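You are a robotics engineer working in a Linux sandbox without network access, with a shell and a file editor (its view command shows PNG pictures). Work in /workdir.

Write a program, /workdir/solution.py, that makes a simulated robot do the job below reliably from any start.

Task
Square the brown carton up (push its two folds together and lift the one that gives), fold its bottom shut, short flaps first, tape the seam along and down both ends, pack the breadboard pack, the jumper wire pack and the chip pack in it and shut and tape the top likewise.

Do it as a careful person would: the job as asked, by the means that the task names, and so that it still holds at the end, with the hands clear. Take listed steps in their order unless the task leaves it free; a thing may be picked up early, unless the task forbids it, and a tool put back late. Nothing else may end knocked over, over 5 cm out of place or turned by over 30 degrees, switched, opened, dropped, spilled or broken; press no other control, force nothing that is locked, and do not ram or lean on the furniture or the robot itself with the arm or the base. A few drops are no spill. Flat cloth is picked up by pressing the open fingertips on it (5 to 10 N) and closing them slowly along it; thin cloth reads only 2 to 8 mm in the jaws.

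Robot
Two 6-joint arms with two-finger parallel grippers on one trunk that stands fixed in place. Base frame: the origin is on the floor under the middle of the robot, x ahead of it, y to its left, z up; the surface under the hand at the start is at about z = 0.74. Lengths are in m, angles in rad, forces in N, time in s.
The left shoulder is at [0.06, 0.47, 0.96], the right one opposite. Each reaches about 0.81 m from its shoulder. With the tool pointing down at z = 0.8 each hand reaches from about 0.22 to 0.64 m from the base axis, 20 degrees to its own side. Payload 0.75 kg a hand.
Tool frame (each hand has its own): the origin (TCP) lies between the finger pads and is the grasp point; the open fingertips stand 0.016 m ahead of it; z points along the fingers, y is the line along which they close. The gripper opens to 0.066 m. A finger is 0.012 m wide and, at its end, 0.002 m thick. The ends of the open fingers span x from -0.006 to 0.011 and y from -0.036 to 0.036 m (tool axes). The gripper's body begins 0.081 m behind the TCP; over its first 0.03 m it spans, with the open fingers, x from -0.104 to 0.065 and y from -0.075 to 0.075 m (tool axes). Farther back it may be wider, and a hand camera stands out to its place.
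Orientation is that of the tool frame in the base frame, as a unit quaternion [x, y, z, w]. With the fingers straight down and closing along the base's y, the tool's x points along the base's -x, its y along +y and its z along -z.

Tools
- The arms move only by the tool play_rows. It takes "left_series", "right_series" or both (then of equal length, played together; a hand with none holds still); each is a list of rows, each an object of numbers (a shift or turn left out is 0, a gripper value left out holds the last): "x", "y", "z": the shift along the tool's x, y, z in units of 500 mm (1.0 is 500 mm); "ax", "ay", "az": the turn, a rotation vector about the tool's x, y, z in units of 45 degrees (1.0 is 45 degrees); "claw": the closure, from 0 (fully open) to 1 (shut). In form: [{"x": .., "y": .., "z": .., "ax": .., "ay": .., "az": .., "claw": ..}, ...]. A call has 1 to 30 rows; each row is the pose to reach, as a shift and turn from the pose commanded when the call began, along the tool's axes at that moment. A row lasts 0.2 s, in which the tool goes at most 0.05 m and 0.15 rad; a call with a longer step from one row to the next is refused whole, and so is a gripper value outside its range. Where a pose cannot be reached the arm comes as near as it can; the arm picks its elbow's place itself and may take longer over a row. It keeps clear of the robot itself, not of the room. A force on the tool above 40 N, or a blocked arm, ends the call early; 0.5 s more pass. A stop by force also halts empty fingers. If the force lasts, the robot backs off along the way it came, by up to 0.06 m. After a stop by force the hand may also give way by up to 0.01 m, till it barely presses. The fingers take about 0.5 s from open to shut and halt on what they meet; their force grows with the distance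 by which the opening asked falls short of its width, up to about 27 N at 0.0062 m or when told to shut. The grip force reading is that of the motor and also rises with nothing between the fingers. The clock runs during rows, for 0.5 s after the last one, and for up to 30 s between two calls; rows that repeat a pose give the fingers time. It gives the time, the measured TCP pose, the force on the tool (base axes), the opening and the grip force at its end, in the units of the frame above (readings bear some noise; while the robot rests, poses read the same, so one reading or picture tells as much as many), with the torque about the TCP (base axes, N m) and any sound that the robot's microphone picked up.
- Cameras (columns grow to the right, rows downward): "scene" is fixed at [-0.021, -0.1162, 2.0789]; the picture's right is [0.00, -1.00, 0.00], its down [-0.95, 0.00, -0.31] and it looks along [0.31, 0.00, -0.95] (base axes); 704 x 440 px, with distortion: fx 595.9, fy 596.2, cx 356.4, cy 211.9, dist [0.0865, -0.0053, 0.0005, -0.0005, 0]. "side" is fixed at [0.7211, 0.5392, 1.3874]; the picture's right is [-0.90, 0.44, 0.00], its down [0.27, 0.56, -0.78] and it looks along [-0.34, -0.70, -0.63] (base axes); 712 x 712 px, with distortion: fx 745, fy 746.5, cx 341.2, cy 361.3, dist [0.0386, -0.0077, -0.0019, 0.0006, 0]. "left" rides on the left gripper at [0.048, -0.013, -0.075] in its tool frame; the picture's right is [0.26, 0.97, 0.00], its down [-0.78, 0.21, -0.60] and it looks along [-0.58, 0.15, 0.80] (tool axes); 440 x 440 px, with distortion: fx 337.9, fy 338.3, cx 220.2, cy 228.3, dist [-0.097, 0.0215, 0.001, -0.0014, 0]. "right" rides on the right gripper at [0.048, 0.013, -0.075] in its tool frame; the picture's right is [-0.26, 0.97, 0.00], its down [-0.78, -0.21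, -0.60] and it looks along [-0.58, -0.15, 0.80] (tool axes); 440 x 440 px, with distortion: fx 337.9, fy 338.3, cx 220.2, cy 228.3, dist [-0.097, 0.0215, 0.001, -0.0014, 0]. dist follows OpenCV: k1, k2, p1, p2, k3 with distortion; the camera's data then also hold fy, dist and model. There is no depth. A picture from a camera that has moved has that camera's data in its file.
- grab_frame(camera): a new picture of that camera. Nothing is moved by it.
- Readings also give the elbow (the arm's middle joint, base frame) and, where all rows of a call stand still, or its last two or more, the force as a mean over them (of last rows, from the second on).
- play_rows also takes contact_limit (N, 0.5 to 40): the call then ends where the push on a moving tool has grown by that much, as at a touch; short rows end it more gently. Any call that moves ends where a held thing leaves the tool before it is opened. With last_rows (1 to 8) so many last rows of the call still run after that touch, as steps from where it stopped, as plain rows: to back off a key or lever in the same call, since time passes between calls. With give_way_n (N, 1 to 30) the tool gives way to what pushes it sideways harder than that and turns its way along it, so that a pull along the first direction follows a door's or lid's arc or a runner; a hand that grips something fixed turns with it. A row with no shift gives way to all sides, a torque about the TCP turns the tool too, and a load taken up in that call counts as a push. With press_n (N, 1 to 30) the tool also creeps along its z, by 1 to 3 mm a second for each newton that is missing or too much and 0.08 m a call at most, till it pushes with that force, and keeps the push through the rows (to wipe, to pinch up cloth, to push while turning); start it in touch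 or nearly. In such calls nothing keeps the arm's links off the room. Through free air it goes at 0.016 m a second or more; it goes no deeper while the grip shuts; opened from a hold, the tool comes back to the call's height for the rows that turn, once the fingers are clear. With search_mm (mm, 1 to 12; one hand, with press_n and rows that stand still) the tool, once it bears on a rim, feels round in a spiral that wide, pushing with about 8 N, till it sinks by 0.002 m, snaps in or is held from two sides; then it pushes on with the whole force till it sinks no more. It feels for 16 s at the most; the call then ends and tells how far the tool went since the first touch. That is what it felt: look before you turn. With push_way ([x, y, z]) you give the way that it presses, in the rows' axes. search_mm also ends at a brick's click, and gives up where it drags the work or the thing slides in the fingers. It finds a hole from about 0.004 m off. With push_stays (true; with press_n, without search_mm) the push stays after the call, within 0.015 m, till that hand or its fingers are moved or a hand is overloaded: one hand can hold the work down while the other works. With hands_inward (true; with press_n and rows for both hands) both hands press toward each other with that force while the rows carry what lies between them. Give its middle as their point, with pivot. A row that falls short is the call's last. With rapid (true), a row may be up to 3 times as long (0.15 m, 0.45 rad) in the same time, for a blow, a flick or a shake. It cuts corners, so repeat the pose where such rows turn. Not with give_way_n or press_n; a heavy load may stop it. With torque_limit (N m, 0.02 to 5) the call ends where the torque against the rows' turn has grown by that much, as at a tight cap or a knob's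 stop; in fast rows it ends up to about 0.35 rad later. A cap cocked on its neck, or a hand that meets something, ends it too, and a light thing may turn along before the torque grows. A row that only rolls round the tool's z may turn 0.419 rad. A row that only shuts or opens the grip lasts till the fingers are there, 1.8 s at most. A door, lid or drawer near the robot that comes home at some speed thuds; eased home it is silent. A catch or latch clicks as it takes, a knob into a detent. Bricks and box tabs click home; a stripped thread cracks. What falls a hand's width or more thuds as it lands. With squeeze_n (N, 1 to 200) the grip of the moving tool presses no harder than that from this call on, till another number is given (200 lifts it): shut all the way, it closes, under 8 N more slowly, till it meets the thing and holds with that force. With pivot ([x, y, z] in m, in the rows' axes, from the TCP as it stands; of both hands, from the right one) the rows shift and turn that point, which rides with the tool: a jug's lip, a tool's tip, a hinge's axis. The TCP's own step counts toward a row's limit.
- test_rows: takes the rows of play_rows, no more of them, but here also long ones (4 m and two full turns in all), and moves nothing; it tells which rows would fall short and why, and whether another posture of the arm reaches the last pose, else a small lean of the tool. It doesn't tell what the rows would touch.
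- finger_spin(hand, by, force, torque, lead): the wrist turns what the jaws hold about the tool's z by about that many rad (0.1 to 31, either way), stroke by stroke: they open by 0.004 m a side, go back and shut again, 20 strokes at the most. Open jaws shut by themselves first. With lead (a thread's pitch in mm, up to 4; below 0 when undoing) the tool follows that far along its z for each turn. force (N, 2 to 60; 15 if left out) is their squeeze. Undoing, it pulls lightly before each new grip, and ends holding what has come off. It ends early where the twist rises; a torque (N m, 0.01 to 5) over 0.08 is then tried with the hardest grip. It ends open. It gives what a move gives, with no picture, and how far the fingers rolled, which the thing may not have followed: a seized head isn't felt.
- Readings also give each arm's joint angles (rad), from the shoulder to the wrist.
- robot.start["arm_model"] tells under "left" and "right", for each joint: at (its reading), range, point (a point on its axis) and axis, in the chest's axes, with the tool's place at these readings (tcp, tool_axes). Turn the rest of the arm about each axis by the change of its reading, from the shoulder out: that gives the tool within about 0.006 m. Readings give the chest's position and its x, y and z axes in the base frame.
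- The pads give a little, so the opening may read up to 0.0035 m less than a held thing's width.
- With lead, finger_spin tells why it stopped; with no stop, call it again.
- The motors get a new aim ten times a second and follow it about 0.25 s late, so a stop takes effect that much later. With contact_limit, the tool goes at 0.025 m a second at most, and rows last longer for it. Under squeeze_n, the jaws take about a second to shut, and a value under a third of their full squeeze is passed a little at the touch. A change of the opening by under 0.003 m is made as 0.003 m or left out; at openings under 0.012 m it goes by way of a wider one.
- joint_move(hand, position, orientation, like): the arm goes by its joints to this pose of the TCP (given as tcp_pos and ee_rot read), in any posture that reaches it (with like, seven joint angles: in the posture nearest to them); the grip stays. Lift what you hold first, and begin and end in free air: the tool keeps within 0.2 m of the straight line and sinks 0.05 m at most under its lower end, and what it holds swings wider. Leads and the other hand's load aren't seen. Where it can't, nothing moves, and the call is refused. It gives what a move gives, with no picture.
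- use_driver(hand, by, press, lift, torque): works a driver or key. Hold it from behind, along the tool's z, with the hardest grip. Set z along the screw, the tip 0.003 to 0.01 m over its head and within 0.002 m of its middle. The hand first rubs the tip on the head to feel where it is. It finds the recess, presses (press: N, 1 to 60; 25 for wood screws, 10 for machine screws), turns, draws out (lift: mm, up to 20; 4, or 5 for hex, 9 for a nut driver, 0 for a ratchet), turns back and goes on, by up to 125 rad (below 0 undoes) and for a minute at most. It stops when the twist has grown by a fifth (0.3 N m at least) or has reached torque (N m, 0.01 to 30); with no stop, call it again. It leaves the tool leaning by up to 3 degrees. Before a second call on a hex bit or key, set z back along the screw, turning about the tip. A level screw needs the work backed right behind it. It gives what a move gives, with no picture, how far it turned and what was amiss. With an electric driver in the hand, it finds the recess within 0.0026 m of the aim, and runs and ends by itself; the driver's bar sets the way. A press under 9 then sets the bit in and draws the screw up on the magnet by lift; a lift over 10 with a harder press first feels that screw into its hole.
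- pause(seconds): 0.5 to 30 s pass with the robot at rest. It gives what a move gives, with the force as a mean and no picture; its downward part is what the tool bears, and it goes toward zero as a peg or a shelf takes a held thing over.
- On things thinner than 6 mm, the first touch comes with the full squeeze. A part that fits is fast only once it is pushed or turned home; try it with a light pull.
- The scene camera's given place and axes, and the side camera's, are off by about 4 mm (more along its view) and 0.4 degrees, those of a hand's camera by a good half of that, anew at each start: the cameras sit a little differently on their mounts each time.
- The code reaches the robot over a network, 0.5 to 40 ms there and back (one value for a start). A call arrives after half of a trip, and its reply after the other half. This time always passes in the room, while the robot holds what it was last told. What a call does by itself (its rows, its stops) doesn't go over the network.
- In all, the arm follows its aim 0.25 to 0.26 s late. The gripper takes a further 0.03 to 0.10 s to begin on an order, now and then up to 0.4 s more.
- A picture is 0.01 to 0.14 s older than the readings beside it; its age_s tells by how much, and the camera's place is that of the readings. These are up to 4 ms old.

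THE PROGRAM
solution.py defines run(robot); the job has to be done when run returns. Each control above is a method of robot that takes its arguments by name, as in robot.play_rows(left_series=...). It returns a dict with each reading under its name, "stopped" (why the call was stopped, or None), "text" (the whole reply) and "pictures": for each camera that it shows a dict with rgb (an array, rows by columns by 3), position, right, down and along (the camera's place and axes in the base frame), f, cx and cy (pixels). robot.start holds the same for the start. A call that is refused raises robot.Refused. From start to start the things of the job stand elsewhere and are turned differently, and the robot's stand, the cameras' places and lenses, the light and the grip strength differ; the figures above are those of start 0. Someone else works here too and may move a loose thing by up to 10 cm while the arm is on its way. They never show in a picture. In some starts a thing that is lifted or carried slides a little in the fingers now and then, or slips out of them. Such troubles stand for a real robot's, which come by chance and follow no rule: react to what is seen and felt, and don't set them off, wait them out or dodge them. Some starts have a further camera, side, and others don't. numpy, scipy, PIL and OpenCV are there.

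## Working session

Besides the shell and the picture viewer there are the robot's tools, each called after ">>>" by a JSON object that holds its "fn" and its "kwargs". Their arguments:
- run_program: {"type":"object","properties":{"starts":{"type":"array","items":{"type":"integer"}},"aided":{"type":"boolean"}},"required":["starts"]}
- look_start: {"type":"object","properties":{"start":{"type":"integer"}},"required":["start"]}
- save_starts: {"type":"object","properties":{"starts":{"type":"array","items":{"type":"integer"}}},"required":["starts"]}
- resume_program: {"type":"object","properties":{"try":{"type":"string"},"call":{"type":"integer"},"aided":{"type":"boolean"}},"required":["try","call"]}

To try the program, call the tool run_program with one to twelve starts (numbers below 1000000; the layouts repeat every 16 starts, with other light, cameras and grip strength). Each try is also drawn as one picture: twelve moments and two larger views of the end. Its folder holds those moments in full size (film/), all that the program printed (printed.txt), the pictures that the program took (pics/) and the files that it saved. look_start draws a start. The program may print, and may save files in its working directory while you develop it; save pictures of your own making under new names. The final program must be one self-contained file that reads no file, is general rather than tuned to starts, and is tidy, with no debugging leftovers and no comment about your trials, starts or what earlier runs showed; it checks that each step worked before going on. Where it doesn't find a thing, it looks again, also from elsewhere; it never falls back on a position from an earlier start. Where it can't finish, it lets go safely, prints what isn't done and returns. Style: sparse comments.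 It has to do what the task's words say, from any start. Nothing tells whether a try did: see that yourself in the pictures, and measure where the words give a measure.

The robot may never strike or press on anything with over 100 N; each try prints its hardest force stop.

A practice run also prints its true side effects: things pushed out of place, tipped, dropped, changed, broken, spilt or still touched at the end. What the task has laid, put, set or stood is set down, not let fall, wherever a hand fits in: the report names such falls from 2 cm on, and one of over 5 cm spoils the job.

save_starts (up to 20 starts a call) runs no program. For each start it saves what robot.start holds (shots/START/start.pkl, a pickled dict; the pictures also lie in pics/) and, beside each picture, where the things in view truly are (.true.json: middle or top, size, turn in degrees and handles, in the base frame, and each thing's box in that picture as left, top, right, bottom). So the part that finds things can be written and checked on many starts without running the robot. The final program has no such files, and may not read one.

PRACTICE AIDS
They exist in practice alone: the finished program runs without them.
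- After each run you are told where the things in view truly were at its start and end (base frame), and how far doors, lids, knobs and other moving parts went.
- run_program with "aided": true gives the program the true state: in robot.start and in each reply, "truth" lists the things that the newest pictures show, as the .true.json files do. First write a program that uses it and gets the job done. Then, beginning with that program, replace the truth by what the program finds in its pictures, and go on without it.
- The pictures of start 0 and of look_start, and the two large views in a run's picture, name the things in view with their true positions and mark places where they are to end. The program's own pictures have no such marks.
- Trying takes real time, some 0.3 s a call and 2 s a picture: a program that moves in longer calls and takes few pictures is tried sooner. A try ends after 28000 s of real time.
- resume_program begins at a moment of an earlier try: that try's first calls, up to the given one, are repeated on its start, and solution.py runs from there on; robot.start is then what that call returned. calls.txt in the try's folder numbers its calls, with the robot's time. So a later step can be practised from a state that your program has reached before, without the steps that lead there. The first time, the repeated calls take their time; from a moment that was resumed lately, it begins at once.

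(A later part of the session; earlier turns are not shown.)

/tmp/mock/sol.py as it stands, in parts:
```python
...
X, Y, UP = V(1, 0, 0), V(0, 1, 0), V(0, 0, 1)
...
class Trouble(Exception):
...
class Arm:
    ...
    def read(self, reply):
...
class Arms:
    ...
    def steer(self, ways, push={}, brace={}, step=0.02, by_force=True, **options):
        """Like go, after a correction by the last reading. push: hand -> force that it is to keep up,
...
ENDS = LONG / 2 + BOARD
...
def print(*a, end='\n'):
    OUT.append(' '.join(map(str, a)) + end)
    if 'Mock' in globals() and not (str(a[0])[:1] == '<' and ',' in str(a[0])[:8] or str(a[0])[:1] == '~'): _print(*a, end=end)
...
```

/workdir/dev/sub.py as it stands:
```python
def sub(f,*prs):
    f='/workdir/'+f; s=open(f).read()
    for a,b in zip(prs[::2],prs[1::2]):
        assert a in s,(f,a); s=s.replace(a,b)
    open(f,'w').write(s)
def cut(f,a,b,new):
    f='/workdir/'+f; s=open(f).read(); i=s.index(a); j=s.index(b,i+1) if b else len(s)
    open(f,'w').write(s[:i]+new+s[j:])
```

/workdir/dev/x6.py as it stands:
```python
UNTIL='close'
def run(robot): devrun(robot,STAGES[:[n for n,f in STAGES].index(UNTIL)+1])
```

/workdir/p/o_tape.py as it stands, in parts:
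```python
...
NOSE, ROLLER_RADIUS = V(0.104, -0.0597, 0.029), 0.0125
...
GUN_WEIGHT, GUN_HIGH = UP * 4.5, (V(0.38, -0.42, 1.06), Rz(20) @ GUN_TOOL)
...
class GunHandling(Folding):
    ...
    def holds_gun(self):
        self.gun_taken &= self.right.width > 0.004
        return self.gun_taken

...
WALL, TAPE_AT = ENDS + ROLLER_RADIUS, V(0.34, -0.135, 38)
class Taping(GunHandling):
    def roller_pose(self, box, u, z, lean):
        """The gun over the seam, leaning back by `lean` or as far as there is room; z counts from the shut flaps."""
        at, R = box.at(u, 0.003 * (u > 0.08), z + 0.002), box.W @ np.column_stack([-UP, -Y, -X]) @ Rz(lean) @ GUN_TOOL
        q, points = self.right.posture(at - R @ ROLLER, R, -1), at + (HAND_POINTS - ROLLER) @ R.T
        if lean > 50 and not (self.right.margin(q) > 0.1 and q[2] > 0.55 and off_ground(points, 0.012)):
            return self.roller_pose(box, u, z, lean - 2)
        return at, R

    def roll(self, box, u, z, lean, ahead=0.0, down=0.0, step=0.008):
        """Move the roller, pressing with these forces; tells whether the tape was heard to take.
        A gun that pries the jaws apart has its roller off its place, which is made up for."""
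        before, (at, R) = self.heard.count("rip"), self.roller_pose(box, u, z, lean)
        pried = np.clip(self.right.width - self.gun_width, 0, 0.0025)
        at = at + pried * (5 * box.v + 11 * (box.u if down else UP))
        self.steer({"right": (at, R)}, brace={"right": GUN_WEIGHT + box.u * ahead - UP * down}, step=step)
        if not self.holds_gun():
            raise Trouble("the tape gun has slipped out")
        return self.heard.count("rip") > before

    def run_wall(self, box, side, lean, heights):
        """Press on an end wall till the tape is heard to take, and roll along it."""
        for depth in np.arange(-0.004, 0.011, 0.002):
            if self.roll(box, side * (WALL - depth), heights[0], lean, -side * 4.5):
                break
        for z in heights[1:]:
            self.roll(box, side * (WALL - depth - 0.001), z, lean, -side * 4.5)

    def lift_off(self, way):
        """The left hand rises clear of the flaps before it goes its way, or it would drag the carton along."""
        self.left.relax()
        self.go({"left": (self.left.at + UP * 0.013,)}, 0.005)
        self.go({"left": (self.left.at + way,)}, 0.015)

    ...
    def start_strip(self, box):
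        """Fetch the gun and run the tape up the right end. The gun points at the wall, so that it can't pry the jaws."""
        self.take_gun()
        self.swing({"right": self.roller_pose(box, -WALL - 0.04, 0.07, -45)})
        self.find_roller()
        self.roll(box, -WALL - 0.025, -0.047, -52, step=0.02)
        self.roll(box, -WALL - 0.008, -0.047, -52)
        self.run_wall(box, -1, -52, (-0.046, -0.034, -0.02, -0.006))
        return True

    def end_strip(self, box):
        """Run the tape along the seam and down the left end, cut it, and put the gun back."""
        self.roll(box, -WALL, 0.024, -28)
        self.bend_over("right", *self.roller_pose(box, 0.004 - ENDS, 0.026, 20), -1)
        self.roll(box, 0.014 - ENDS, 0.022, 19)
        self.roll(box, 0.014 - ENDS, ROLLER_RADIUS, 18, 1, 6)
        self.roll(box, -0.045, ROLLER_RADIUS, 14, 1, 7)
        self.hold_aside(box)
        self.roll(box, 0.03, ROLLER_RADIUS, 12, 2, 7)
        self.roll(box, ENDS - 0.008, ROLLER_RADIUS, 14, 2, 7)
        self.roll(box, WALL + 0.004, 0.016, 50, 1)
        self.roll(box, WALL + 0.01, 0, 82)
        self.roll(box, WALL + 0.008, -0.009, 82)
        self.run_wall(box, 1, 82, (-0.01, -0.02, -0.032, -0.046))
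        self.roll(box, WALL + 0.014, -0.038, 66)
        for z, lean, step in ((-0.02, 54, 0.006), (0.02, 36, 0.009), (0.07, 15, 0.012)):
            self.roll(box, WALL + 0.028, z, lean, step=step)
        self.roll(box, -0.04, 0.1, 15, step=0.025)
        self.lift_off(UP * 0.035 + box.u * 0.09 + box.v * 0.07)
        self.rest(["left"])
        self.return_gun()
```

```bash
cd /workdir && python3 dev/strips.py 85 | cut -c1-220 | head -70; cat dev/strips.py
```

```text
37 0,-0,-3 @273 sl -1,0,-0 snap-90,12 v -1 end -9,116,-49 sl -0,-1,-1 w16 box -6,-2,-1 ########..##..
37 1,-0,1 @349 sl -0,-0,-1 v -4 end -12,119,-52 sl 1,-3,-1 w18 box -4,2,-1 ##############
37 -1,-0,1 @643 sl -0,-0,-0 !!each [('seal', 1785), ('e
37 1,-0,1 @718 sl -0,0,-0 snap-90,12 v -5 end -8,116,-50 sl -1,-1,-1 w16 box -3,-0,0 ########..####
37 -0,-0,-3 @796 sl -1,0,-1 snap-90,12 v -6 snap117,-46 end -7,117,-54 sl 0,-1,-2 w18 box -3,-0,0 ########..####
37 -1,-0,-0 @871 sl 0,0,-0 v -5 end -13,117,-53 sl 0,-2,-1 w18 box -3,-0,0 ##############
38 2,-0,5 @284 sl -1,-1,-1 snap-90,12 v -3 end 3,114,-40 sl -0,-1,1 w18 box 4,-3,-1 !!in row 1 (right hand): th
38 4,-0,3 @448 sl -0,-0,-0 snap-90,12 v -3 end 2,117,-57 sl -0,-1,-0 w18 box 0,1,-1 ########..####
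38 4,-0,2 @527 sl -1,-1,0 snap-90,12 v 1 end -4,118,-52 sl -0,-1,0 w18 box -2,1,-1 ########..####
38 2,0,-1 @606 sl 0,-0,-1 v -8 end -27,119,-54 sl 5,-13,-8 w38 box 4,1,-1 ##############
38 -0,-0,-8 @969 sl -0,2,0 snap-90,12 v -5 end -1,115,-49 sl -1,1,0 w18 box 2,-1,0 ########..####
38 2,0,4 @1045 sl 0,-1,-0 v -2 end -2,114,-50 sl -1,-2,1 w18 box 1,-3,0 ##############
39 2,-0,-3 @338 sl 0,-0,-0 snap-90,12 v -5 end -4,115,-42 sl 0,-0,-1 w18 box -1,-2,-1 ########..##..
39 3,0,1 @414 sl -0,-1,-1 snap-90,12 v -3 end -4,116,-41 sl -1,-2,-1 w18 box -3,-0,-1 ########..##..
39 2,0,-1 @490 sl 0,0,-1 snap-90,12 v -6 end -5,115,-50 sl -0,-1,-1 w18 box -1,-2,-1 ########..##..
39 1,-0,-4 @565 sl -0,0,-0 v -7 end -6,118,-49 sl -0,-1,-1 w18 box -1,1,-1 #############.
39 3,-0,-2 @644 sl -0,-0,-1 snap-90,12 v -4 end -5,116,-50 sl -0,-1,-1 w18 box -1,-1,-1 #############.
40 1,0,-9 @286 sl 1,1,-0 v -7 end -5,115,-48 sl -1,-0,-0 w18 box -3,-2,-1 ############..
40 0,-0,-16 !!in row 6 (right hand): th
40 8,0,-3 @576 sl 0,-0,-1 snap30,12 v -24 end -31,119,-53 sl 4,-13,-7 w34 box 2,-1,-1 ############..
40 5,0,-8 @665 sl 1,1,-1 !!in row 14 (right hand): t
41 3,-0,-4 @276 sl 0,-0,-1 snap-90,12 v -7 end -8,116,-40 sl 1,-2,-2 w21 box -3,0,-1 ########..##..
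41 1,-0,-9 @355 sl 0,0,-0 snap-90,12 v -6 end -17,118,-55 sl 2,-2,-4 w21 box -5,1,-1 ########..###.
41 2,0,-3 @434 sl -0,-1,-1 snap-90,12 v -8 end -11,118,-46 sl 0,-2,-2 w21 box -3,2,-1 ########..###.
41 1,0,-18 @513 sl -1,3,-1 !!in row 4 (right hand): th
41 -0,0,-8 @577 sl -1,0,-0 snap-90,12 v -9 end -11,119,-50 sl 1,-1,-2 w21 box -4,2,-1 ########..###.
42 1,-0,-6 @280 sl 0,0,0 v 1 end 0,114,-48 sl -0,-0,-0 w18 box -4,-3,-1 ############..
42 2,-0,-5 @357 sl 1,0,-0 snap-90,12 v -1 end -1,117,-48 sl 0,-0,-1 w18 box -2,0,-1 ##############
42 1,0,-6 @646 sl 1,1,0 snap-90,12 v -6 end -1,115,-47 sl -1,-0,-1 w18 box 1,-2,0 ########..##.#
42 3,0,-4 @720 sl 0,1,-1 snap-90,12 v -2 end -2,116,-47 sl -1,-0,-1 w18 box -1,-1,0 ########..##.#
42 3,-0,-5 @794 sl 1,1,0 v -3 end -1,114,-45 sl -1,-0,-0 w18 box 0,-2,0 ############.#
42 2,0,-4 @868 sl 1,1,0 snap-90,12 v -1 end 0,116,-47 sl -1,0,-1 w18 box -1,-1,0 ############.#
42 2,-0,-6 @944 sl 0,1,-0 snap-90,12 v -2 end -3,116,-47 sl -0,-1,-1 w18 box 0,-1,0 ############.#
import re,glob,sys
for d in sorted(sum((glob.glob(f'/workdir/runs/{int(a):03d}_*') for a in sys.argv[1:]),[])):
    out=[]; cur=None
    for l in open(d+'/dev.txt'):
        m=re.search(r'roller (\S+)',l)
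        if m: cur=[m.group(1)]; out.append(cur); continue
        if cur is None: continue
        m=re.match(r'([~a-z]*)<(-?\d+),(-?\d+),(-?\d+)@(\d+)>(?: ro (\S+) sl (\S+))? e (\S+) P (\S+) w(\S+)(?: \| (\S+))?',l)
        if m:
            k,u,z,lean=m.group(1),*map(int,m.group(2,3,4))
            if len(cur)==1: cur.append(f'@{m.group(5)} sl {m.group(7)}')
            if 'snap' in k and z<30: cur.append(f'snap{u},{z}')
            if u==30 and m.group(6): cur.append(f"v {int(m.group(6).split(',')[0])-int((m.group(11) or '0').split(',')[0])}")
            if u>100 and lean==82 and z<-40: cur.append(f'end {m.group(6)} sl {m.group(7)} w{m.group(10)} box {m.group(11)}')
        m=re.search(r' T([#.]{14}) ',l)
        if m: cur.append(m.group(1)); cur=None
        if l.startswith('!!') and cur: cur.append('!!'+l[2:60].strip()[-25:]); cur=None
    for c in out: print(d[-2:],*c)
```

```bash
cd /workdir && ls runs | tail -20; d=$(ls -d runs/085_*42); awk '/roller /{n++} n==3 || n==5' $d/dev.txt | cut -c1-150 | head -60
```

```text
078_start30
078_start31
078_start32
079_start27
080_start27
081_start27
082_start27
083_start33
083_start34
083_start35
083_start36
083_start45
083_start46
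084_start35
085_start37
085_start38
085_start39
085_start40
085_start41
085_start42
roller 1,0,-6
<-141,-47,-52@646> ro 2,-139,-36 sl 1,1,0 e 4,4,13 P -1,-0,4 w18 | 0,-2,0 39
<-124,-47,-52@647> ro -2,-123,-47 sl 1,1,0 e 1,3,2 P -3,3,6 w18 | 0,-2,0 39
~<-120,-46,-52@648> ro -4,-119,-47 sl 1,0,1 e -1,4,1 P -2,7,7 w18 | 0,-2,0 39
<-119,-34,-52@649> ro -2,-119,-35 sl 1,1,1 e 1,4,1 P -0,4,7 w18 | 0,-2,0 39
<-119,-20,-52@650> ro -1,-119,-20 sl 1,1,1 e 1,3,2 P -2,4,7 w18 | 0,-2,0 39
<-119,-6,-52@651> ro -1,-119,-6 sl 1,0,0 e 2,3,2 P -1,3,6 w18 | 0,-2,0 39
<-116,24,-28@652> ro -1,-118,24 sl 0,1,0 e 1,-0,0 P -3,2,4 w18 | 0,-2,0 39
<-90,22,19@654> ro -2,-97,20 sl 0,0,1 e 0,-4,-2 P -3,-1,4 w18 | 0,-2,0 39
snap~<-90,12,18@655> ro -5,-88,12 sl -1,-0,-0 e -1,3,-1 P 1,-1,-7 w18 | 0,-2,0 39
~<-45,12,14@656> ro -3,-47,13 sl -0,0,0 e -0,-1,-1 P 2,2,-3 w18 | 0,-2,0 39
~~<30,12,12@662> ro -4,33,12 sl 1,-0,0 e -1,5,-1 P 2,2,-3 w18 | 2,-2,0 39
~~<96,12,14@663> ro 0,103,12 sl 0,-0,0 e -0,8,-1 P 1,2,-1 w18 | 2,-2,0 39
<120,16,50@664> ro -1,116,18 sl 0,-0,0 e -1,-2,0 P 2,2,5 w18 | 1,-2,0 39
<126,0,82@665> ro -1,119,4 sl -0,-0,-0 e -2,-8,4 P 2,4,4 w18 | 1,-2,0 39
<124,-9,82@666> ro 1,120,-15 sl -0,0,-1 e -1,-5,-4 P -2,-5,6 w18 | 1,-2,0 39
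~<120,-10,82@667> ro 0,115,-12 sl -1,-0,-1 e 0,-6,1 P -3,-9,6 w18 | 1,-2,0 39
<119,-20,82@668> ro -0,114,-20 sl -0,-0,-1 e 1,-6,3 P -3,-7,6 w18 | 1,-2,0 39
<119,-32,82@669> ro -1,114,-33 sl -0,-1,-1 e 1,-6,1 P -2,-8,6 w18 | 1,-2,0 39
<119,-46,82@670> ro -1,115,-47 sl -1,-0,-1 e -1,-6,1 P -3,-7,6 w18 | 1,-2,0 39
<130,-38,66@671> ro 0,136,-38 sl -0,0,-1 e -0,5,2 P 2,4,3 w18 | 1,-2,0 39
<144,-20,54@672> ro 1,144,-28 sl 0,-0,-1 e 0,-2,-6 P -2,-5,5 w18 | 1,-2,0 39
<144,20,36@673> ro 1,149,18 sl -0,-0,-1 e 1,2,-2 P -3,-3,4 w18 | 1,-2,0 39
<144,70,15@674> ro 4,150,72 sl -0,0,-1 e 2,5,2 P -2,-2,4 w18 | 1,-2,0 39
snap<-40,100,15@675> ro -4,-38,104 sl -1,-0,-1 e -0,-1,4 P -4,-1,3 w18 | 1,-2,0 39
    90,90,90,90:989 21,80,30,80:1161 3,70,16,70:1589 20,75,-3,75:1661 n565 0.95
[top] 344,-139 y39 s89 90,90,90,90 T########..##.# err -1,1,-0 <@699> bbf=90 btf=90 ftf=90 ltf=90 lw=88 rtf=90 | 399,-93,792 y-51 t90 
<gun@707> ('508,-452', 'y9 s1') true 473,-469,769 y9 t0 err 0,0
roller 3,-0,-5
<-141,-47,-52@794> ro 2,-139,-34 sl 1,1,0 e 4,5,14 P -0,1,2 w18 | 0,-2,0 39
<-124,-47,-52@795> ro 1,-124,-46 sl 1,1,0 e 0,3,2 P -2,3,7 w18 | 0,-2,0 39
~<-120,-46,-52@796> ro -0,-118,-44 sl 1,1,0 e 2,5,2 P -2,5,6 w18 | 0,-2,0 39
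<-119,-34,-52@797> ro -2,-119,-35 sl 1,1,0 e -1,4,-1 P -1,5,6 w18 | 0,-2,0 39
~<-119,-20,-52@798> ro -2,-119,-18 sl 1,1,0 e 0,4,3 P -1,3,7 w18 | 0,-2,0 39
<-119,-6,-52@799> ro 0,-119,-6 sl 1,1,1 e 1,4,3 P -0,3,6 w18 | 0,-2,0 39
<-116,24,-28@800> ro 2,-121,24 sl 1,1,0 e 2,-1,0 P -2,3,5 w18 | 0,-2,0 39
<-90,22,19@802> ro -2,-94,21 sl -1,0,0 e -0,-4,-2 P -1,-0,4 w18 | 0,-2,0 39
~<-90,12,18@803> ro -3,-88,13 sl 0,1,-0 e -2,2,-1 P -0,-0,-7 w18 | 0,-2,0 39
~<-45,12,14@804> ro -2,-48,14 sl -1,0,1 e 1,0,-1 P 2,2,-3 w18 | 0,-2,0 39
~~<30,12,12@810> ro -3,35,14 sl -1,0,0 e -1,6,-1 P 1,1,-1 w18 | 0,-2,0 39
~~<96,12,14@811> ro -6,108,7 sl -0,-0,-0 e -6,13,-7 P 1,0,4 w18 | 0,-2,0 39
<120,16,50@812> ro 1,118,18 sl 0,0,-0 e -0,-2,1 P 2,3,4 w18 | 0,-2,0 39
<126,0,82@813> ro 0,119,4 sl -1,0,-0 e 0,-8,4 P 3,5,3 w18 | 0,-2,0 39
<124,-9,82@814> ro 2,120,-13 sl -0,0,-0 e 0,-5,-4 P -3,-6,6 w18 | 0,-2,0 39
~<120,-10,82@815> ro 3,115,-11 sl 0,0,-0 e 1,-7,1 P -4,-8,7 w18 | 0,-2,0 39
<119,-20,82@816> ro -0,114,-17 sl -0,0,-0 e -1,-6,3 P -2,-7,6 w18 | 0,-2,0 39
<119,-32,82@817> ro 1,115,-34 sl -1,0,-1 e -0,-6,1 P -3,-8,6 w18 | 0,-2,0 39
<119,-46,82@818> ro -1,114,-45 sl -1,-0,-0 e -0,-6,1 P -1,-7,6 w18 | 0,-2,0 39
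<130,-38,66@819> ro 2,138,-37 sl -0,0,-1 e 0,6,3 P 3,3,3 w18 | 0,-2,0 39
<144,-20,54@820> ro 1,145,-28 sl -0,0,-1 e -0,-1,-6 P -3,-5,6 w18 | 0,-2,0 39
<144,20,36@821> ro 3,146,18 sl 1,0,-1 e 1,0,-2 P -2,-3,4 w18 | 0,-2,0 39
<144,70,15@822> ro 3,151,73 sl 1,-0,-1 e 0,5,2 P -2,-3,4 w18 | 0,-2,0 39
snap<-40,100,15@823> ro -0,-37,104 sl 1,0,-1 e 1,2,3 P -3,-2,3 w18 | 0,-2,0 39
    90,90,90,90:1080 20,80,36,80:1267 19,75,1,75:1690 5,70,-1,70:1987 n565 0.93
[top] 344,-139 y39 s89 90,90,90,90 T############.# err -0,1,-0 <@847> bbf=90 btf=89 ftf=90 ltf=90 lw=88 rtf=90 | 398,-92,792 y-51 t90 
<gun@855> ('507,-452', 'y10 s1') true 472,-470,769 y9 t0 err 1,1
```

```bash
cd /workdir && python3 dev/strips.py 83 | cut -c1-160; d=$(ls -d runs/083_*| head -1); awk '/roller|<-127,-47/{n++} n==1' $d/dev.txt | cut -c1-150 | head -34
```

```text
(no output)
```

```bash
cd /workdir && cat dev/walls.py; cat dev/pv.py | head -40; sed -n 1,140p p/m_job.py
```

```text
# walls.py RUN N ...: both end walls, rectified (5 px per 2 mm; rim at the top, 80 mm down), from the hand views of the examine that ended at call N
exec(open('/workdir/dev/pv.py').read())
ims=[]
for a,n in zip(sys.argv[1::2],sys.argv[2::2]):
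    L,J=load(a); n=int(n); col=[]
    for cam in ('right','left'):
        e=[e for e in L if e[0]=='pic' and e[2]==cam and e[1]<=n][-1]
        J,v,T=view_at(a,e[1]); tb=truebox({k.replace('brown carton ',''):t for k,t in T.items()})
        b=Box('bottom' if tb[2]>0.88 else 'top',*tb[:2],tb[3]); s=SIDE[cam]
        vv,zz=np.meshgrid(np.linspace(-.05,.05,150),np.linspace(.01,-.08,135))
        P=b.c+np.dstack([vv,vv*0+s*ENDS,zz])@b.W.T
        px=v.pixels(P.reshape(-1,3)).reshape(135,150,2).astype(np.float32)
        im=cv2.remap(np.clip(v.rgb[...,::-1]*1.3,0,255).astype(np.uint8),px[...,0],px[...,1],cv2.INTER_LINEAR)
        for z in (0,20,40,60): cv2.line(im,(0,15+z*3//2),(12,15+z*3//2),(255,255,255))
        cv2.putText(im,f'{a} {n}{cam[0]}',(20,130),0,0.4,(255,255,255)); col.append(im)
    ims.append(np.vstack(col))
cv2.imwrite('/workdir/v/m.png',np.hstack(ims))
# helpers to inspect logged pictures: exec this; R, L(og), J (state), views(cam)
import pickle,sys,io
exec(open('/workdir/dev/env.py').read())
exec(open('/workdir/dev/rp.py').read())
def load(run=None):
    R=rp(run)
    L=pickle.load(open(R+'/log.pkl','rb')); M=pickle.load(open(R+'/marks.pkl','rb'))
    J=Job.__new__(Job); J.__dict__.update(_U(io.BytesIO(list(M.values())[-1][1])).load()); return L,J
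def pics(L,J,cam,lo=0,hi=9999): return [(e[1],J.corrected(cam,View(e[4],J.cast.get(cam,0)),joints_of(e[3],cam) if cam in HANDS else None,J.errors.get(cam,np.zeros(6))),e[5]) for e in L if e[0]=='pic' and e[2]==cam and lo<=e[1]<=hi]
def show(v,model=None,kinds=(),ground='table'):
    im=np.clip(v.rgb[...,::-1],0,255).astype(np.uint8).copy()
    for k in kinds:
        o=v.outline(k,ground)
        for p in v.pixels(v.p+np.c_[o,np.ones(len(o))]@v.R.T): cv2.circle(im,tuple(map(int,p)),0,(255,0,255))
    for parts in (model or {}).values():
        for b in parts: cv2.polylines(im,[cv2.convexHull((v.pixels(b)*16).astype(np.int32))],True,(0,255,255),1,cv2.LINE_AA,4)
    return im
def save(ims,h=440): cv2.imwrite('/workdir/v/m.png',np.hstack([cv2.resize(i,(i.shape[1]*h//i.shape[0],h),interpolation=cv2.INTER_AREA) for i in ims]))
def view_at(a,n):
    L,J=load(a); M={int(k):v[1] for k,v in pickle.load(open(rp(a)+'/marks.pkl','rb')).items() if k.isdigit()}
    e=[e for e in L if e[0]=='pic' and e[1]==n][0]; st=_U(io.BytesIO(M[max(k for k in M if k<n)])).load(); cam=e[2]
    J.__dict__.update(st)
    return J,J.corrected(cam,View(e[4],st['cast'].get(cam,0)),joints_of(e[3],cam) if cam in HANDS else None,J.errors[cam]),{t['name']:t for t in e[5]}


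# Squaring the carton up and turning it

ENDS = LONG / 2 + BOARD
FLAT_AT = V(0.34, -0.045, TABLE)
TURN_AT, LOAD_AT = V(0.37, -0.08), V(0.34, 0.01, 0)
FOLD_AT, NEAR_AT = V(0.355, -0.1, 35), V(0.38, -0.11, 30)
RIM = {"bottom": 0.912, "top": 0.8425}
FOLDS = ((0, 0, 0, 0), (0, 70, 0, 70), (90, 90, 90, 90), (35, 80, 35, 80), (35, 75, 0, 75), (0, 0, 0, 70), (0, 70, 0, 0))


class Tube:
    """The carton lying on its front wall, whose middle is c."""
    end, flaps = "side", ()

    def __init__(self, x, y, yaw, shear=2.2):
        self.c, self.yaw, self.shear, self.W = V(x, y, TABLE), yaw, shear, Rz(yaw)

    def model(self):
        return lying(*self.c[:2], self.yaw, self.shear)


class Box:
    """The standing carton: the middle c of its upper rim, u along the seam and v across it.
    Flap angles go far, right, near, left."""

    def __init__(self, end, x, y, yaw, shear=90, *flaps):
        self.end, self.c, self.yaw, self.shear, self.flaps = end, V(x, y, RIM[end]), yaw, shear, flaps or (0,) * 4
        self.W = Rz(yaw)
        self.v, self.u = self.W[:, 0], self.W[:, 1]

    def at(self, u, v, z):
        return self.c + self.W @ V(v, u, z)

    def holds(self, points, room=0.0):
        """Which points lie within its walls and under its rim."""
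        v, u, z = ((points - self.c) @ self.W).T
        return (np.abs(v) < SHORT / 2 + room) & (np.abs(u) < LONG / 2 + room) & (z < room)

    def toward(self, other, part):
        x, y, _ = self.c + (other.c - self.c) * part
        return Box(self.end, x, y, self.yaw + (other.yaw - self.yaw) * part)

    def model(self):
        lower = (90 * (self.end == "top"),) * 4
        return {"card": carton(self.c - UP * HIGH / 2, self.W @ Ry(-90), self.shear, lower, self.flaps)}

    def tape_in(self, views):
        """Which pieces of the strip show: eight along the seam, then three down each end."""

        def shows(view, spot, out):
            pixels = view.pixels(spot + np.outer((0, -0.045, 0.045), self.v))
            middle, *beside = ndimage.map_coordinates(view.tint[..., 1], pixels.T[::-1], order=1)
            return unit(view.p - spot) @ out > 0.3 and middle < min(-0.75, min(beside) - 0.2)

        pieces = [(self.at(u, 0, 0.002), UP) for u in np.linspace(-0.09, 0.09, 8)]
        pieces += [(self.at(side * ENDS, 0, z), side * self.u) for side in (-1, 1) for z in (-0.011, -0.028, -0.046)]
        return np.array([any(shows(view, *piece) for view in views) for piece in pieces])


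class Turning(Packing):
    def examine(self, middle, yaw, ends, hands=HANDS):
        """The carton as it is. ends: which of its side, bottom and top may be up."""
        W = Rz(yaw)
        views = self.around(V(*middle, 0.88), W[:, 1], hands)
        seen = sightings(views, {"card": block(V(*middle, 0.84), W, 0.2)[None]}, 0.1)
        errors = lambda carton: misfit(views, seen, carton.model())
        fits = []
        for x, y in V(*middle) + np.outer((0, -0.025, 0.02), (1, 0)):
            guesses = [(partial(Box, end), V(x, y, yaw, 88, *flaps), V(0.02, 0.02, 8, 5, 12, 12, 12, 12))
                       for end in ends if end != "side" for flaps in FOLDS]
            guesses += [(Tube, V(*V(x, y) + W[:2, 1] * cos(shear) * SHORT / 2, yaw, shear), V(0.02, 0.02, 8, 15))
                        for shear in (2, 30, 60, 84) if "side" in ends]
            fits += [kind(*solve(lambda x: errors(kind(*x)), start, doubt, (25, 12, 6, 3, 2, 1, 1))) for kind, start, doubt in guesses]
            if max((np.abs(errors(fit)) < 3).mean() for fit in fits) > 0.85:
                break
        if "top" in ends and "bottom" in ends:
            # Shut and upside down, it has the same outline as upright and open; the tape tells them apart.
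            fits = [fit for fit in fits if fit.end == "bottom" and fit.tape_in(views).mean() > 0.5] or [fit for fit in fits if fit.end == "top"]
        card, other = ([(k, "card", view.ideal(np.argwhere((view.mask("card") | view.mask("roll")) == wanted)[::97, ::-1]))
                        for k, view in enumerate(views)] for wanted in (True, False))

        def cost(fit):
            """Where the views don't tell, the flaps count as folded."""
            left_out, taken_in = misfit(views, card, fit.model()) > 3, misfit(views, other, fit.model()) < -3
            return np.minimum(np.abs(errors(fit)), 6).sum() + 6 * left_out.sum() + 3 * taken_in.sum() - 0.3 * sum(fit.flaps)

        carton = min(fits, key=cost); DBG(fits, cost, errors)
        if (np.abs(errors(carton)) < 3).sum() < 50 + 0.55 * len(errors(carton)):
            raise Trouble("the carton does not stand as it should")
        if carton.end != "side":
            carton.tape = carton.tape_in(views)
            if carton.tape[:8].all() and not carton.tape.all():
                carton.tape |= carton.tape_in(self.around(carton.at(0, 0, -0.03), carton.u, hands, ENDS))
        return carton

    def find_carton(self, ends):
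        return self.examine(*self.search("carton", self.spot_card), ends)

    def place_flat(self):
        """Draw the flat carton to where both hands can work on it."""
        for _ in range(5):
            flat = Tube(*self.search("flat carton", self.spot_flat))
            if np.abs(flat.c - FLAT_AT).max() < 0.012 and abs(flat.yaw) < 3:
                return flat
            grips = {"left": V(0, 0.06, 0.0085), "right": V(0, -0.16, 0.012)}
            far = {h: np.linalg.norm(flat.c + flat.W @ grip - SHOULDER[h]) for h, grip in grips.items()}
            if max(far.values()) > 0.725:
                grips = {min(far, key=far.get): V(0, -0.07, 0.012)}
            self.drag({h: (flat.c + flat.W @ grip, FLAT_AT + grip) for h, grip in grips.items()})
        raise Trouble("the flat carton does not slide")

    def pinch_folds(self, flat):
        L, R, O, W = self.left, self.right, flat.c, flat.W
        ey = W[:, 1]
        L.use(V(0, -0.002, 0.012))
        R.use(V(0, -0.033, 0.012))
        self.swing({"left": (O + 0.118 * ey + 0.07 * UP, W @ leaning("left", 34), 1),
                    "right": (O - 0.258 * ey + 0.07 * UP, W @ leaning("right", 33), 0)})
        self.unmoved(flat)
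        self.steer({h: (a.at - 0.053 * UP,) for h, a in self.arm.items()})
        self.steer({h: () for h in HANDS})
        floor = self.feel(HANDS)
        if any(place is None for place in floor.values()):
            raise Trouble("the fingertips did not find the table")
        self.floor = {h: floor[h][2] for h in HANDS}
        for h, rise in (("left", 0.0025), ("right", 0.008)):
            a = self.arm[h]
            a.at = V(*a.at[:2], floor[h][2] + rise)
        self.go({h: () for h in HANDS})
        for _ in range(2):
            self.steer({h: () for h in HANDS})
        for _ in range(5):
            self.steer({"left": (L.at - ey * 0.0038,), "right": (R.at + ey * 0.0034,)})
        for _ in range(15):
            if R.push @ ey > 7:
                break
            force = ey * max(R.push @ ey + 2.5, 1)
            self.steer({"left": (), "right": (R.at + ey * 0.001,)}, {"right": force}, {"left": -force})
```

```bash
cd /workdir && grep -h "^\[top\]\|^\[bottom\]" runs/085_start42/dev.txt | cut -c1-110 | tail -9; grep -h "^\[top\]\|^\[bottom\]" runs/085_start39/dev.txt | cut -c1-110 | tail -6;  grep -h "^\[top\]\|^\[bottom\]" runs/085_start41/dev.txt | cut -c1-110 | tail -5
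```

```text
[top] 375,10 y-3 s88 1,2,1,3 T..........#..# err -0,-0,-0 <@540> bbf=90 lbf=90 lw=88 | 447,9,792 y-93 t90 
[top] 374,10 y-3 s87 1,2,1,3 T..#.......#..# err -1,-0,-0 <@566> bbf=90 lbf=90 lw=88 | 447,9,792 y-93 t90 
[top] 367,10 y-3 s86 1,80,0,80 T..........#..# err 1,2,-1 <@586> bbf=90 fbf=90 lbf=90 ltf=66 lw=88 rtf=67 | 43
[top] 343,-140 y40 s89 90,90,90,90 T..........#... err -1,1,1 <@628> bbf=90 btf=90 fbf=90 ftf=90 lbf=90 ltf=90
[top] 344,-139 y39 s89 90,90,90,90 T########..##.# err -1,1,-0 <@699> bbf=90 btf=90 ftf=90 ltf=90 lw=88 rtf=90
[top] 343,-139 y39 s89 90,90,90,90 T########..##.# err -1,1,-0 <@773> bbf=90 btf=90 ftf=90 ltf=90 lw=88 rtf=90
[top] 344,-139 y39 s89 90,90,90,90 T############.# err -0,1,-0 <@847> bbf=90 btf=89 ftf=90 ltf=90 lw=88 rtf=90
[top] 343,-137 y39 s89 90,90,90,90 T############.# err -1,0,-0 <@921> bbf=90 btf=89 ftf=90 ltf=90 lw=88 rtf=90
[top] 343,-136 y39 s88 90,90,90,90 T############.# err -0,0,-0 <@997> bbf=90 btf=89 ftf=90 ltf=90 lw=88 rtf=90
[bottom] 342,-136 y37 s94 90,90,90,90 T.............. err -1,2,0 <@322> bbf=90 btf=3 fbf=90 lbf=90 lw=87 rbf=9
[bottom] 342,-135 y37 s94 89,90,90,90 T########..##.. err -0,1,-0 <@392> bbf=90 fbf=90 lbf=90 lw=87 rbf=90 | 2
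[bottom] 340,-136 y36 s94 89,90,90,90 T########..##.. err 0,1,0 <@468> bbf=90 fbf=90 lbf=90 lw=87 rbf=90 | 280
[bottom] 340,-136 y37 s94 90,90,90,90 T########..##.. err -0,2,1 <@544> bbf=90 fbf=89 lbf=90 lw=87 rbf=90 | 28
[bottom] 338,-135 y36 s94 90,90,90,90 T#############. err 0,1,-0 <@622> bbf=90 fbf=89 lbf=90 lw=87 rbf=90 | 27
[bottom] 338,-135 y36 s94 89,90,90,90 T#############. err 0,1,1 <@698> bbf=90 fbf=89 lbf=90 lw=87 rbf=90 | 277
[bottom] 349,-138 y35 s95 90,90,90,90 T########..##.. err 2,0,1 <@330> bbf=90 fbf=90 lbf=90 lw=87 rbf=90 | 285
[bottom] 347,-139 y35 s95 90,90,90,90 T########..###. err 3,-0,-0 <@412> bbf=90 fbf=90 lbf=90 lw=87 rbf=90 | 2
[bottom] 347,-138 y35 s95 90,90,90,90 T########..###. err 3,-1,-0 <@488> bbf=90 fbf=90 lbf=90 lw=87 rbf=90 | 2
[bottom] 347,-139 y35 s95 89,90,90,90 T########..###. err 3,-0,-0 <@540> bbf=90 fbf=90 lbf=90 lw=87 rbf=90 rtf
[bottom] 346,-139 y35 s95 90,90,90,90 T########..###. err 3,-0,-0 <@631> bbf=90 fbf=89 lbf=90 lw=87 rbf=90 rtf
```

```bash
cd /workdir && python3 dev/walls.py 85.42 628 85.42 699 85.42 773 85.42 847 85.42 997 85.39 392 85.39 622 85.39 698 && python3 -c "
from PIL import Image; print(Image.open('/workdir/v/m.png').size)"
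```

```text
(1200, 270)
```

View /workdir/v/m.png

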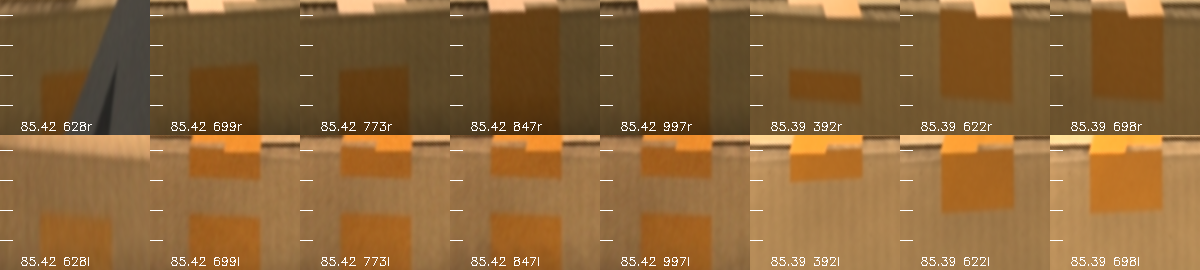

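```bash
cd /workdir && for s in 33 36 45 46; do grep -h ",-52@\|,82@\|^\[.*T########" runs/083_start$s/dev.txt | grep -v "<-141\|<126,0" | sed -e 's/ sl [^ ]*//' -e 's/@[0-9]*//' | cut -c1-78 | head -26 | tail -26 | awk -v s=$s '{print s, $0}' | head -13; done
```

```text
33 <-124,-47,-52> ro -5,-122,-44 e -1,2,1 P -3,3,6 w18 | -3,-2,-1 39
33 ~<-118,-46,-52> ro -2,-118,-43 e -0,1,1 P -2,9,5 w18 | -3,-2,-1 39
33 <-117,-34,-52> ro -2,-119,-35 e 1,0,-0 P -0,4,7 w18 | -3,-2,-1 39
33 ~<-117,-20,-52> ro -2,-119,-23 e -0,0,-2 P -2,5,6 w18 | -3,-2,-1 39
33 ~<-117,-6,-52> ro -3,-118,-4 e 2,0,1 P -1,4,7 w18 | -3,-2,-1 39
33 <120,-4,82> ro -5,122,-2 e -1,-1,6 P 2,2,3 w18 | -5,5,-1 37
33 <120,-8,82> ro -6,123,-10 e -1,0,1 P 0,-1,4 w18 | -5,5,-1 37
33 ~<118,-10,82> ro -4,123,-13 e -0,1,2 P -2,-10,4 w18 | -5,5,-1 37
33 <117,-20,82> ro -8,122,-25 e -0,1,1 P -0,-7,2 w18 | -5,5,-1 37
33 <117,-32,82> ro -11,122,-37 e -1,1,2 P 1,-2,1 w18 | -5,4,-1 37
33 ~<117,-46,82> ro -11,122,-50 e 1,0,3 P 1,-3,2 w18 | -5,4,-1 37
33 [bottom] 337,-130 y38 s93 90,90,90,90 T############## err 3,1,-0 <> bbf=90 fbf
33 [bottom] 340,-79 y1 s93 90,90,90,90 T############## err 2,2,-1 <> bbf=90 fbf=9
36 <-124,-47,-52> ro -3,-123,-47 e 0,2,1 P -2,2,5 w17 | 1,-3,-1 37
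36 ~<-118,-46,-52> ro -5,-119,-47 e 1,0,1 P -2,7,5 w17 | 1,-3,-1 37
36 <-117,-34,-52> ro -6,-119,-37 e 1,-0,-1 P -0,5,6 w17 | 1,-3,-1 37
36 <-117,-20,-52> ro -5,-118,-23 e 0,-0,-1 P -1,5,7 w20 | 1,-3,-1 37
36 ~<-117,-6,-52> ro 1,-114,5 e 2,5,10 P -1,7,2 w17 | 1,-3,-1 37
36 <120,-4,82> ro -7,117,4 e -3,-0,8 P 3,2,1 w17 | 1,5,-1 36
36 <120,-8,82> ro -6,118,3 e -2,0,11 P 1,-3,-2 w17 | 1,5,-1 36
36 <118,-10,82> ro -9,117,3 e -1,0,15 P 2,-4,-2 w17 | 1,5,-1 36
36 <116,-10,82> ro -9,113,5 e -2,-1,15 P -2,-14,-2 w17 | 1,2,-1 37
36 <114,-10,82> ro -7,114,3 e -2,1,14 P -2,-13,-2 w17 | 1,2,-1 37
36 <112,-10,82> ro -7,114,3 e -2,3,15 P 2,-6,-2 w17 | 1,2,-1 37
36 <110,-10,82> ro -9,112,4 e -3,3,14 P -1,-9,-0 w17 | 1,-1,-1 37
36 <108,-10,82> ro -8,110,4 e -3,4,14 P -2,-13,-0 w17 | 1,-2,-1 37
45 <-124,-47,-52> ro 12,-121,-44 e 1,2,2 P -1,3,5 w16 | -2,4,-1 36
45 ~<-118,-46,-52> ro 10,-114,-44 e 0,5,3 P -2,6,4 w16 | -2,4,-1 36
45 <-117,-34,-52> ro 9,-113,-34 e 1,4,1 P 1,3,6 w16 | -2,4,-1 36
45 <-117,-20,-52> ro 8,-113,-18 e -0,4,2 P -0,3,6 w16 | -2,4,-1 36
45 <-117,-6,-52> ro 11,-112,-2 e 1,5,4 P -1,3,6 w16 | -2,4,-1 36
45 <120,-4,82> ro 9,124,-5 e -2,2,3 P 3,4,4 w16 | -2,8,-1 36
45 <120,-8,82> ro 10,124,-14 e -1,1,0 P -0,-3,3 w16 | -2,8,-1 36
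45 ~<118,-10,82> ro 8,124,-27 e -2,-0,-5 P -2,-12,5 w21 | -2,8,-1 36
45 <117,-20,82> ro 12,123,-27 e 2,-0,2 P 3,0,4 w21 | -2,7,-1 36
45 ~<117,-32,82> ro 10,123,-43 e 1,-2,2 P 1,-7,2 w24 | -2,6,-1 36
45 <117,-46,82> ro 13,123,-54 e 3,-2,1 P 2,1,3 w24 | -2,6,-1 36
45 [bottom] 335,-126 y38 s95 89,90,88,90 T############## err 2,-0,1 <> bbf=90 fbf
45 [bottom] 350,-78 y3 s94 90,90,90,90 T############## err 2,2,1 <> bbf=90 fbf=90
46 <-124,-47,-52> ro -0,-119,-44 e -0,3,3 P -2,3,5 w18 | -0,-1,-1 35
46 ~<-118,-46,-52> ro -1,-116,-46 e 0,0,1 P -1,7,5 w18 | -0,-1,-1 35
46 <-117,-34,-52> ro -3,-117,-38 e 1,-0,-2 P 1,4,6 w18 | -0,-1,-1 35
46 <-117,-20,-52> ro -2,-116,-21 e 0,-0,0 P -1,5,6 w18 | -0,-1,-1 35
46 ~<-117,-6,-52> ro -3,-116,-8 e 1,0,-0 P -1,6,7 w18 | -0,-1,-1 35
46 <120,-4,82> ro -6,120,2 e -2,-1,9 P 2,3,2 w18 | -2,8,-1 34
46 <120,-8,82> ro -9,121,3 e -2,-0,12 P -0,-4,-2 w18 | -2,8,-1 34
46 <118,-10,82> ro -6,119,4 e -1,-0,15 P 2,-3,-2 w18 | -2,7,-1 34
46 <116,-10,82> ro -9,116,4 e -3,-1,15 P -4,-15,-3 w18 | -1,4,-1 35
46 <114,-10,82> ro -7,116,5 e -2,1,15 P -3,-17,-2 w18 | -1,4,-1 35
46 <112,-10,82> ro -10,116,2 e -3,3,15 P 1,-4,-1 w18 | -1,4,-1 35
46 <110,-10,82> ro -10,115,5 e -4,5,15 P -2,-15,-1 w18 | -1,4,-1 35
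46 <108,-10,82> ro -9,115,3 e -3,6,15 P -2,-17,-2 w18 | -1,4,-1 36
```

```bash
cd /workdir && cp -r p dev/p_ctx14 && cat dev/sub.py && python3 - <<'E'
exec(open('dev/sub.py').read())
cut('p/o_tape.py','    def roll(self','    def lift_off','''    def roll(self, box, u, z, lean, ahead=0.0, down=0.0, step=0.008):
        """Move the roller, pressing with these forces.
        A gun that pries the jaws apart has its roller off its place, which is made up for."""
        at, R = self.roller_pose(box, u, z, lean)
        pried = np.clip(self.right.width - self.gun_width, 0, 0.0025)
        at = at + pried * (5 * box.v + 11 * (box.u if down else UP))
        self.steer({"right": (at, R)}, brace={"right": GUN_WEIGHT + box.u * ahead - UP * down}, step=step)
        if not self.holds_gun():
            raise Trouble("the tape gun has slipped out")

    def run_wall(self, box, side, lean, heights):
        """Roll along an end wall. The aim follows the wall as it is felt, which keeps the push even."""
        R, u = self.right, WALL + 0.004
        for z in heights:
            self.roll(box, side * u, z, lean, -side * 6.0)
            u = np.clip(side * (R.pos - box.c) @ box.u, WALL - 0.008, WALL + 0.008)
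            R.at = R.at + box.u * ((R.pos - R.at) @ box.u)

''')
sub('p/o_tape.py','(-0.046, -0.034, -0.02, -0.006))','(-0.047, -0.046, -0.034, -0.02, -0.006))','(-0.01, -0.02, -0.032, -0.046))','(-0.009, -0.01, -0.021, -0.034, -0.049))',
 'self.roll(box, 0.03, ROLLER_RADIUS, 12, 2, 7)','self.roll(box, 0.03, ROLLER_RADIUS, 12, 0, 7)','self.roll(box, ENDS - 0.008, ROLLER_RADIUS, 14, 2, 7)','self.roll(box, ENDS - 0.006, ROLLER_RADIUS, 14, 0, 7)')
E
grep -n "heard" p/*.py; ./mk dev/x6.py 85.39 close; grep -n "==" runs/085_start39/dev.txt
```

```text
def sub(f,*prs):
    f='/workdir/'+f; s=open(f).read()
    for a,b in zip(prs[::2],prs[1::2]):
        assert a in s,(f,a); s=s.replace(a,b)
    open(f,'w').write(s)
def cut(f,a,b,new):
    f='/workdir/'+f; s=open(f).read(); i=s.index(a); j=s.index(b,i+1) if b else len(s)
    open(f,'w').write(s[:i]+new+s[j:])
p/b_arms.py:134:        self.heard = ""
p/b_arms.py:138:        self.heard += reply.get("heard") or ""
p/z_dev.py:16:                s.job.take(r); s.job.heard = s.job.heard[:len(s.job.heard) - len(r.get('heard') or '')]; mark(s.job, str(s.n))
p/z_dev.py:17:                if r.get('heard'): print(r['heard'].replace('rip', '~').replace(', ', ''), end='')
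p/z_dev.py:20:                    if l and not l.startswith(('time_s', 'left_', 'right_', 'left joints', 'right joints', 'heard:', 'chest', 'stops so', 'stopped')): print(f'NOTE@{s.n}', l[:140])
resume 085_start39 284
1:== cal 0
3:== park 47
7:== square 108
16:== stand 238
19:== short 265
22:== close 284
```

>>> {"fn": "resume_program", "kwargs": {"try": "085_start39", "call": 284, "aided": true}}

```text
start 39: the program ran to its end; ended at 567 s after 115 calls; force stops 0; side effects: none; picture: runs/086_start39/film.png
truly, at the start (base frame, m): brown carton middle [0.362, -0.149, 0.742], turned -113.0 degrees; breadboard pack middle [0.525, -0.008, 0.75], turned -11.0 degrees; brown carton inside top [0.321, -0.132, 0.813], turned -113.0 degrees; jumper wire pack middle [0.411, 0.019, 0.753], turned -162.0 degrees; chip pack middle [0.388, 0.096, 0.752], turned 8.0 degrees; brown carton back top flap middle [0.386, -0.312, 0.751], turned to 0.0 degrees (shut 90.0, open 0.0); brown carton back wall middle [0.307, -0.278, 0.751], turned to 178.0 degrees (shut 90.0, open 0.0); brown carton front top flap middle [0.441, -0.184, 0.742], turned to 0.0 degrees (shut 90.0, open 0.0); brown carton left top flap middle [0.45, -0.154, 0.748], turned to 0.0 degrees (shut 90.0, open 0.0); brown carton left wall middle [0.374, -0.122, 0.748], turned to 2.0 degrees (shut 90.0, open 0.0); brown carton back bottom flap middle [0.227, -0.243, 0.751], turned to 0.0 degrees (shut 90.0, open 0.0); brown carton front bottom flap middle [0.283, -0.115, 0.742], turned to 0.0 degrees (shut 90.0, open 0.0); brown carton left bottom flap middle [0.298, -0.089, 0.748], turned to 0.0 degrees (shut 90.0, open 0.0); red tape gun middle [0.499, -0.485, 0.769], turned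 15.0 degrees; red meter lead middle [0.57, 0.358, 0.806]; black meter lead middle [0.576, 0.356, 0.806]
truly, at the end (base frame, m): brown carton middle [0.287, -0.182, 0.861], turned -52.0 degrees; breadboard pack middle [0.373, 0.561, 0.81], turned 0.0 degrees; brown carton inside top [0.343, -0.138, 0.906], turned -52.0 degrees; jumper wire pack middle [0.373, 0.477, 0.813], turned 180.0 degrees; chip pack middle [0.374, 0.39, 0.812], turned 0.0 degrees; brown carton right bottom flap middle [0.387, -0.191, 0.908], turned to 90.0 degrees (shut 90.0, open 0.0); brown carton front bottom flap middle [0.315, -0.16, 0.912], turned to 90.2 degrees (shut 90.0, open 0.0); brown carton right wall middle [0.408, -0.22, 0.861], turned to 87.5 degrees (shut 90.0, open 0.0); brown carton back bottom flap middle [0.375, -0.12, 0.912], turned to 90.3 degrees (shut 90.0, open 0.0); brown carton left wall middle [0.282, -0.06, 0.861], turned to 87.5 degrees (shut 90.0, open 0.0); brown carton front top flap middle [0.287, -0.182, 0.775], turned to 0.6 degrees (shut 90.0, open 0.0); brown carton left bottom flap middle [0.303, -0.089, 0.908], turned to 90.0 degrees (shut 90.0, open 0.0); brown carton right top flap middle [0.408, -0.22, 0.779], turned to 0.1 degrees (shut 90.0, open 0.0); red tape gun middle [0.501, -0.486, 0.769], turned 14.0 degrees; red meter lead middle [0.57, 0.358, 0.806]; black meter lead middle [0.576, 0.356, 0.806]
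truly, parts that move: brown carton back top flap turns from 90 (shut) to 0 (open) degrees: 0 at the start, -1.3 to 4.2 on the way, 1.4 at the end; brown carton back wall turns from 90 (shut) to 0 (open) degrees: 178 at the start, 45 to 178 on the way, 92.5 at the end; brown carton front top flap turns from 90 (shut) to 0 (open) degrees: 0 at the start, -1.6 to 6.7 on the way, 0.6 at the end; brown carton left top flap turns from 90 (shut) to 0 (open) degrees: 0 at the start, 0 to 0 on the way, 0 at the end; brown carton left wall turns from 90 (shut) to 0 (open) degrees: 2 at the start, 2 to 135 on the way, 87.5 at the end; brown carton back bottom flap turns from 90 (shut) to 0 (open) degrees: 0 at the start, -0.6 to 90.3 on the way, 90.3 at the end; brown carton front bottom flap turns from 90 (shut) to 0 (open) degrees: 0 at the start, -0.7 to 90.4 on the way, 90.2 at the end; brown carton left bottom flap turns from 90 (shut) to 0 (open) degrees: 0 at the start, 0 to 136.8 on the way, 90 at the end
```

```bash
cd /workdir && sed -e 's/ sl [^ ]*//' runs/086_start39/dev.txt | cut -c1-90 | sed -n 8,40p
```

```text
~<-120,-47,-52@346> ro -4,-119,-44 e 1,3,2 P -3,8,6 w18 | -1,-3,-1 37
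<-117,-46,-52@347> ro -2,-119,-44 e 1,0,1 P -2,10,4 w18 | -1,-3,-1 37
~<-117,-34,-52@348> ro -6,-120,-37 e -0,0,-2 P -1,5,6 w18 | -1,-3,-1 37
<-117,-20,-52@349> ro -5,-120,-22 e -0,-0,-0 P -0,6,6 w19 | -1,-3,-1 37
~<-117,-6,-52@350> ro -4,-119,-6 e 0,1,0 P -0,6,7 w18 | -1,-3,-1 37
<-116,24,-28@351> ro -3,-119,22 e 0,1,-1 P -2,3,5 w19 | -1,-3,-1 37
<-90,22,19@353> ro -5,-94,19 e -1,-4,-4 P -3,-1,3 w18 | -1,-3,-1 37
~<-90,12,18@354> ro -7,-87,11 e -1,3,-1 P 1,-1,-5 w18 | 0,-3,-1 37
~<-45,12,14@355> ro -7,-46,12 e -0,-0,-2 P 2,1,-0 w18 | 0,-3,-1 37
~~<30,12,12@361> ro -7,21,12 e -1,-8,-2 P 1,2,-0 w18 | -2,-3,-1 37
~<98,12,14@362> ro -5,100,12 e -2,1,-2 P 1,3,1 w18 | -2,-3,-1 37
<120,16,50@363> ro -4,125,19 e 0,3,3 P 1,2,4 w18 | -3,-2,-1 37
<126,0,82@364> ro -3,124,3 e 0,-4,5 P -0,1,3 w18 | -3,-2,-1 37
<124,-9,82@365> ro -4,123,-7 e -1,-3,4 P -1,-1,4 w18 | -3,-2,-1 37
~<120,-9,82@366> ro -5,113,-17 e 2,-10,-5 P -3,-11,6 w18 | -2,-4,-1 37
<110,-10,82@367> ro -4,110,-15 e 2,-3,-1 P -5,-14,5 w19 | -2,-7,-1 38
<108,-21,82@368> ro -7,111,-20 e -1,-1,6 P 2,-1,4 w19 | -2,-7,-1 38
~<108,-34,82@369> ro -8,110,-33 e -1,-1,4 P 3,-1,3 w19 | -2,-7,-1 38
~<108,-49,82@370> ro -8,110,-52 e -1,-1,2 P 3,-2,2 w19 | -2,-7,-1 38
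<130,-38,66@371> ro -9,130,-51 e -1,-4,-10 P -3,-6,5 w19 | -2,-7,-1 38
<144,-20,54@372> ro -6,147,-27 e 1,-1,-6 P -3,-5,5 w19 | -2,-7,-1 38
<144,20,36@373> ro -7,151,18 e 0,2,-2 P -3,-5,3 w19 | -2,-7,-1 38
snap<144,70,15@374> ro -5,152,76 e 1,3,3 P -3,-3,2 w19 | -2,-7,-1 38
<-40,100,15@375> ro -8,-33,107 e -0,1,5 P -4,-2,2 w19 | -2,-7,-1 38
    91,90,90,90:974 34,80,42,80:1183 31,77,-3,75:1884 -3,74,-1,70:2424 n712 1.00
[bottom] 345,-139 y38 s94 91,90,90,90 T############## err -1,1,0 <@395> bbf=90 fbf=90 lbf=
<gun@398> ('535,-467', 'y15 s1') true 501,-486,769 y14 t0 err 1,-1
```

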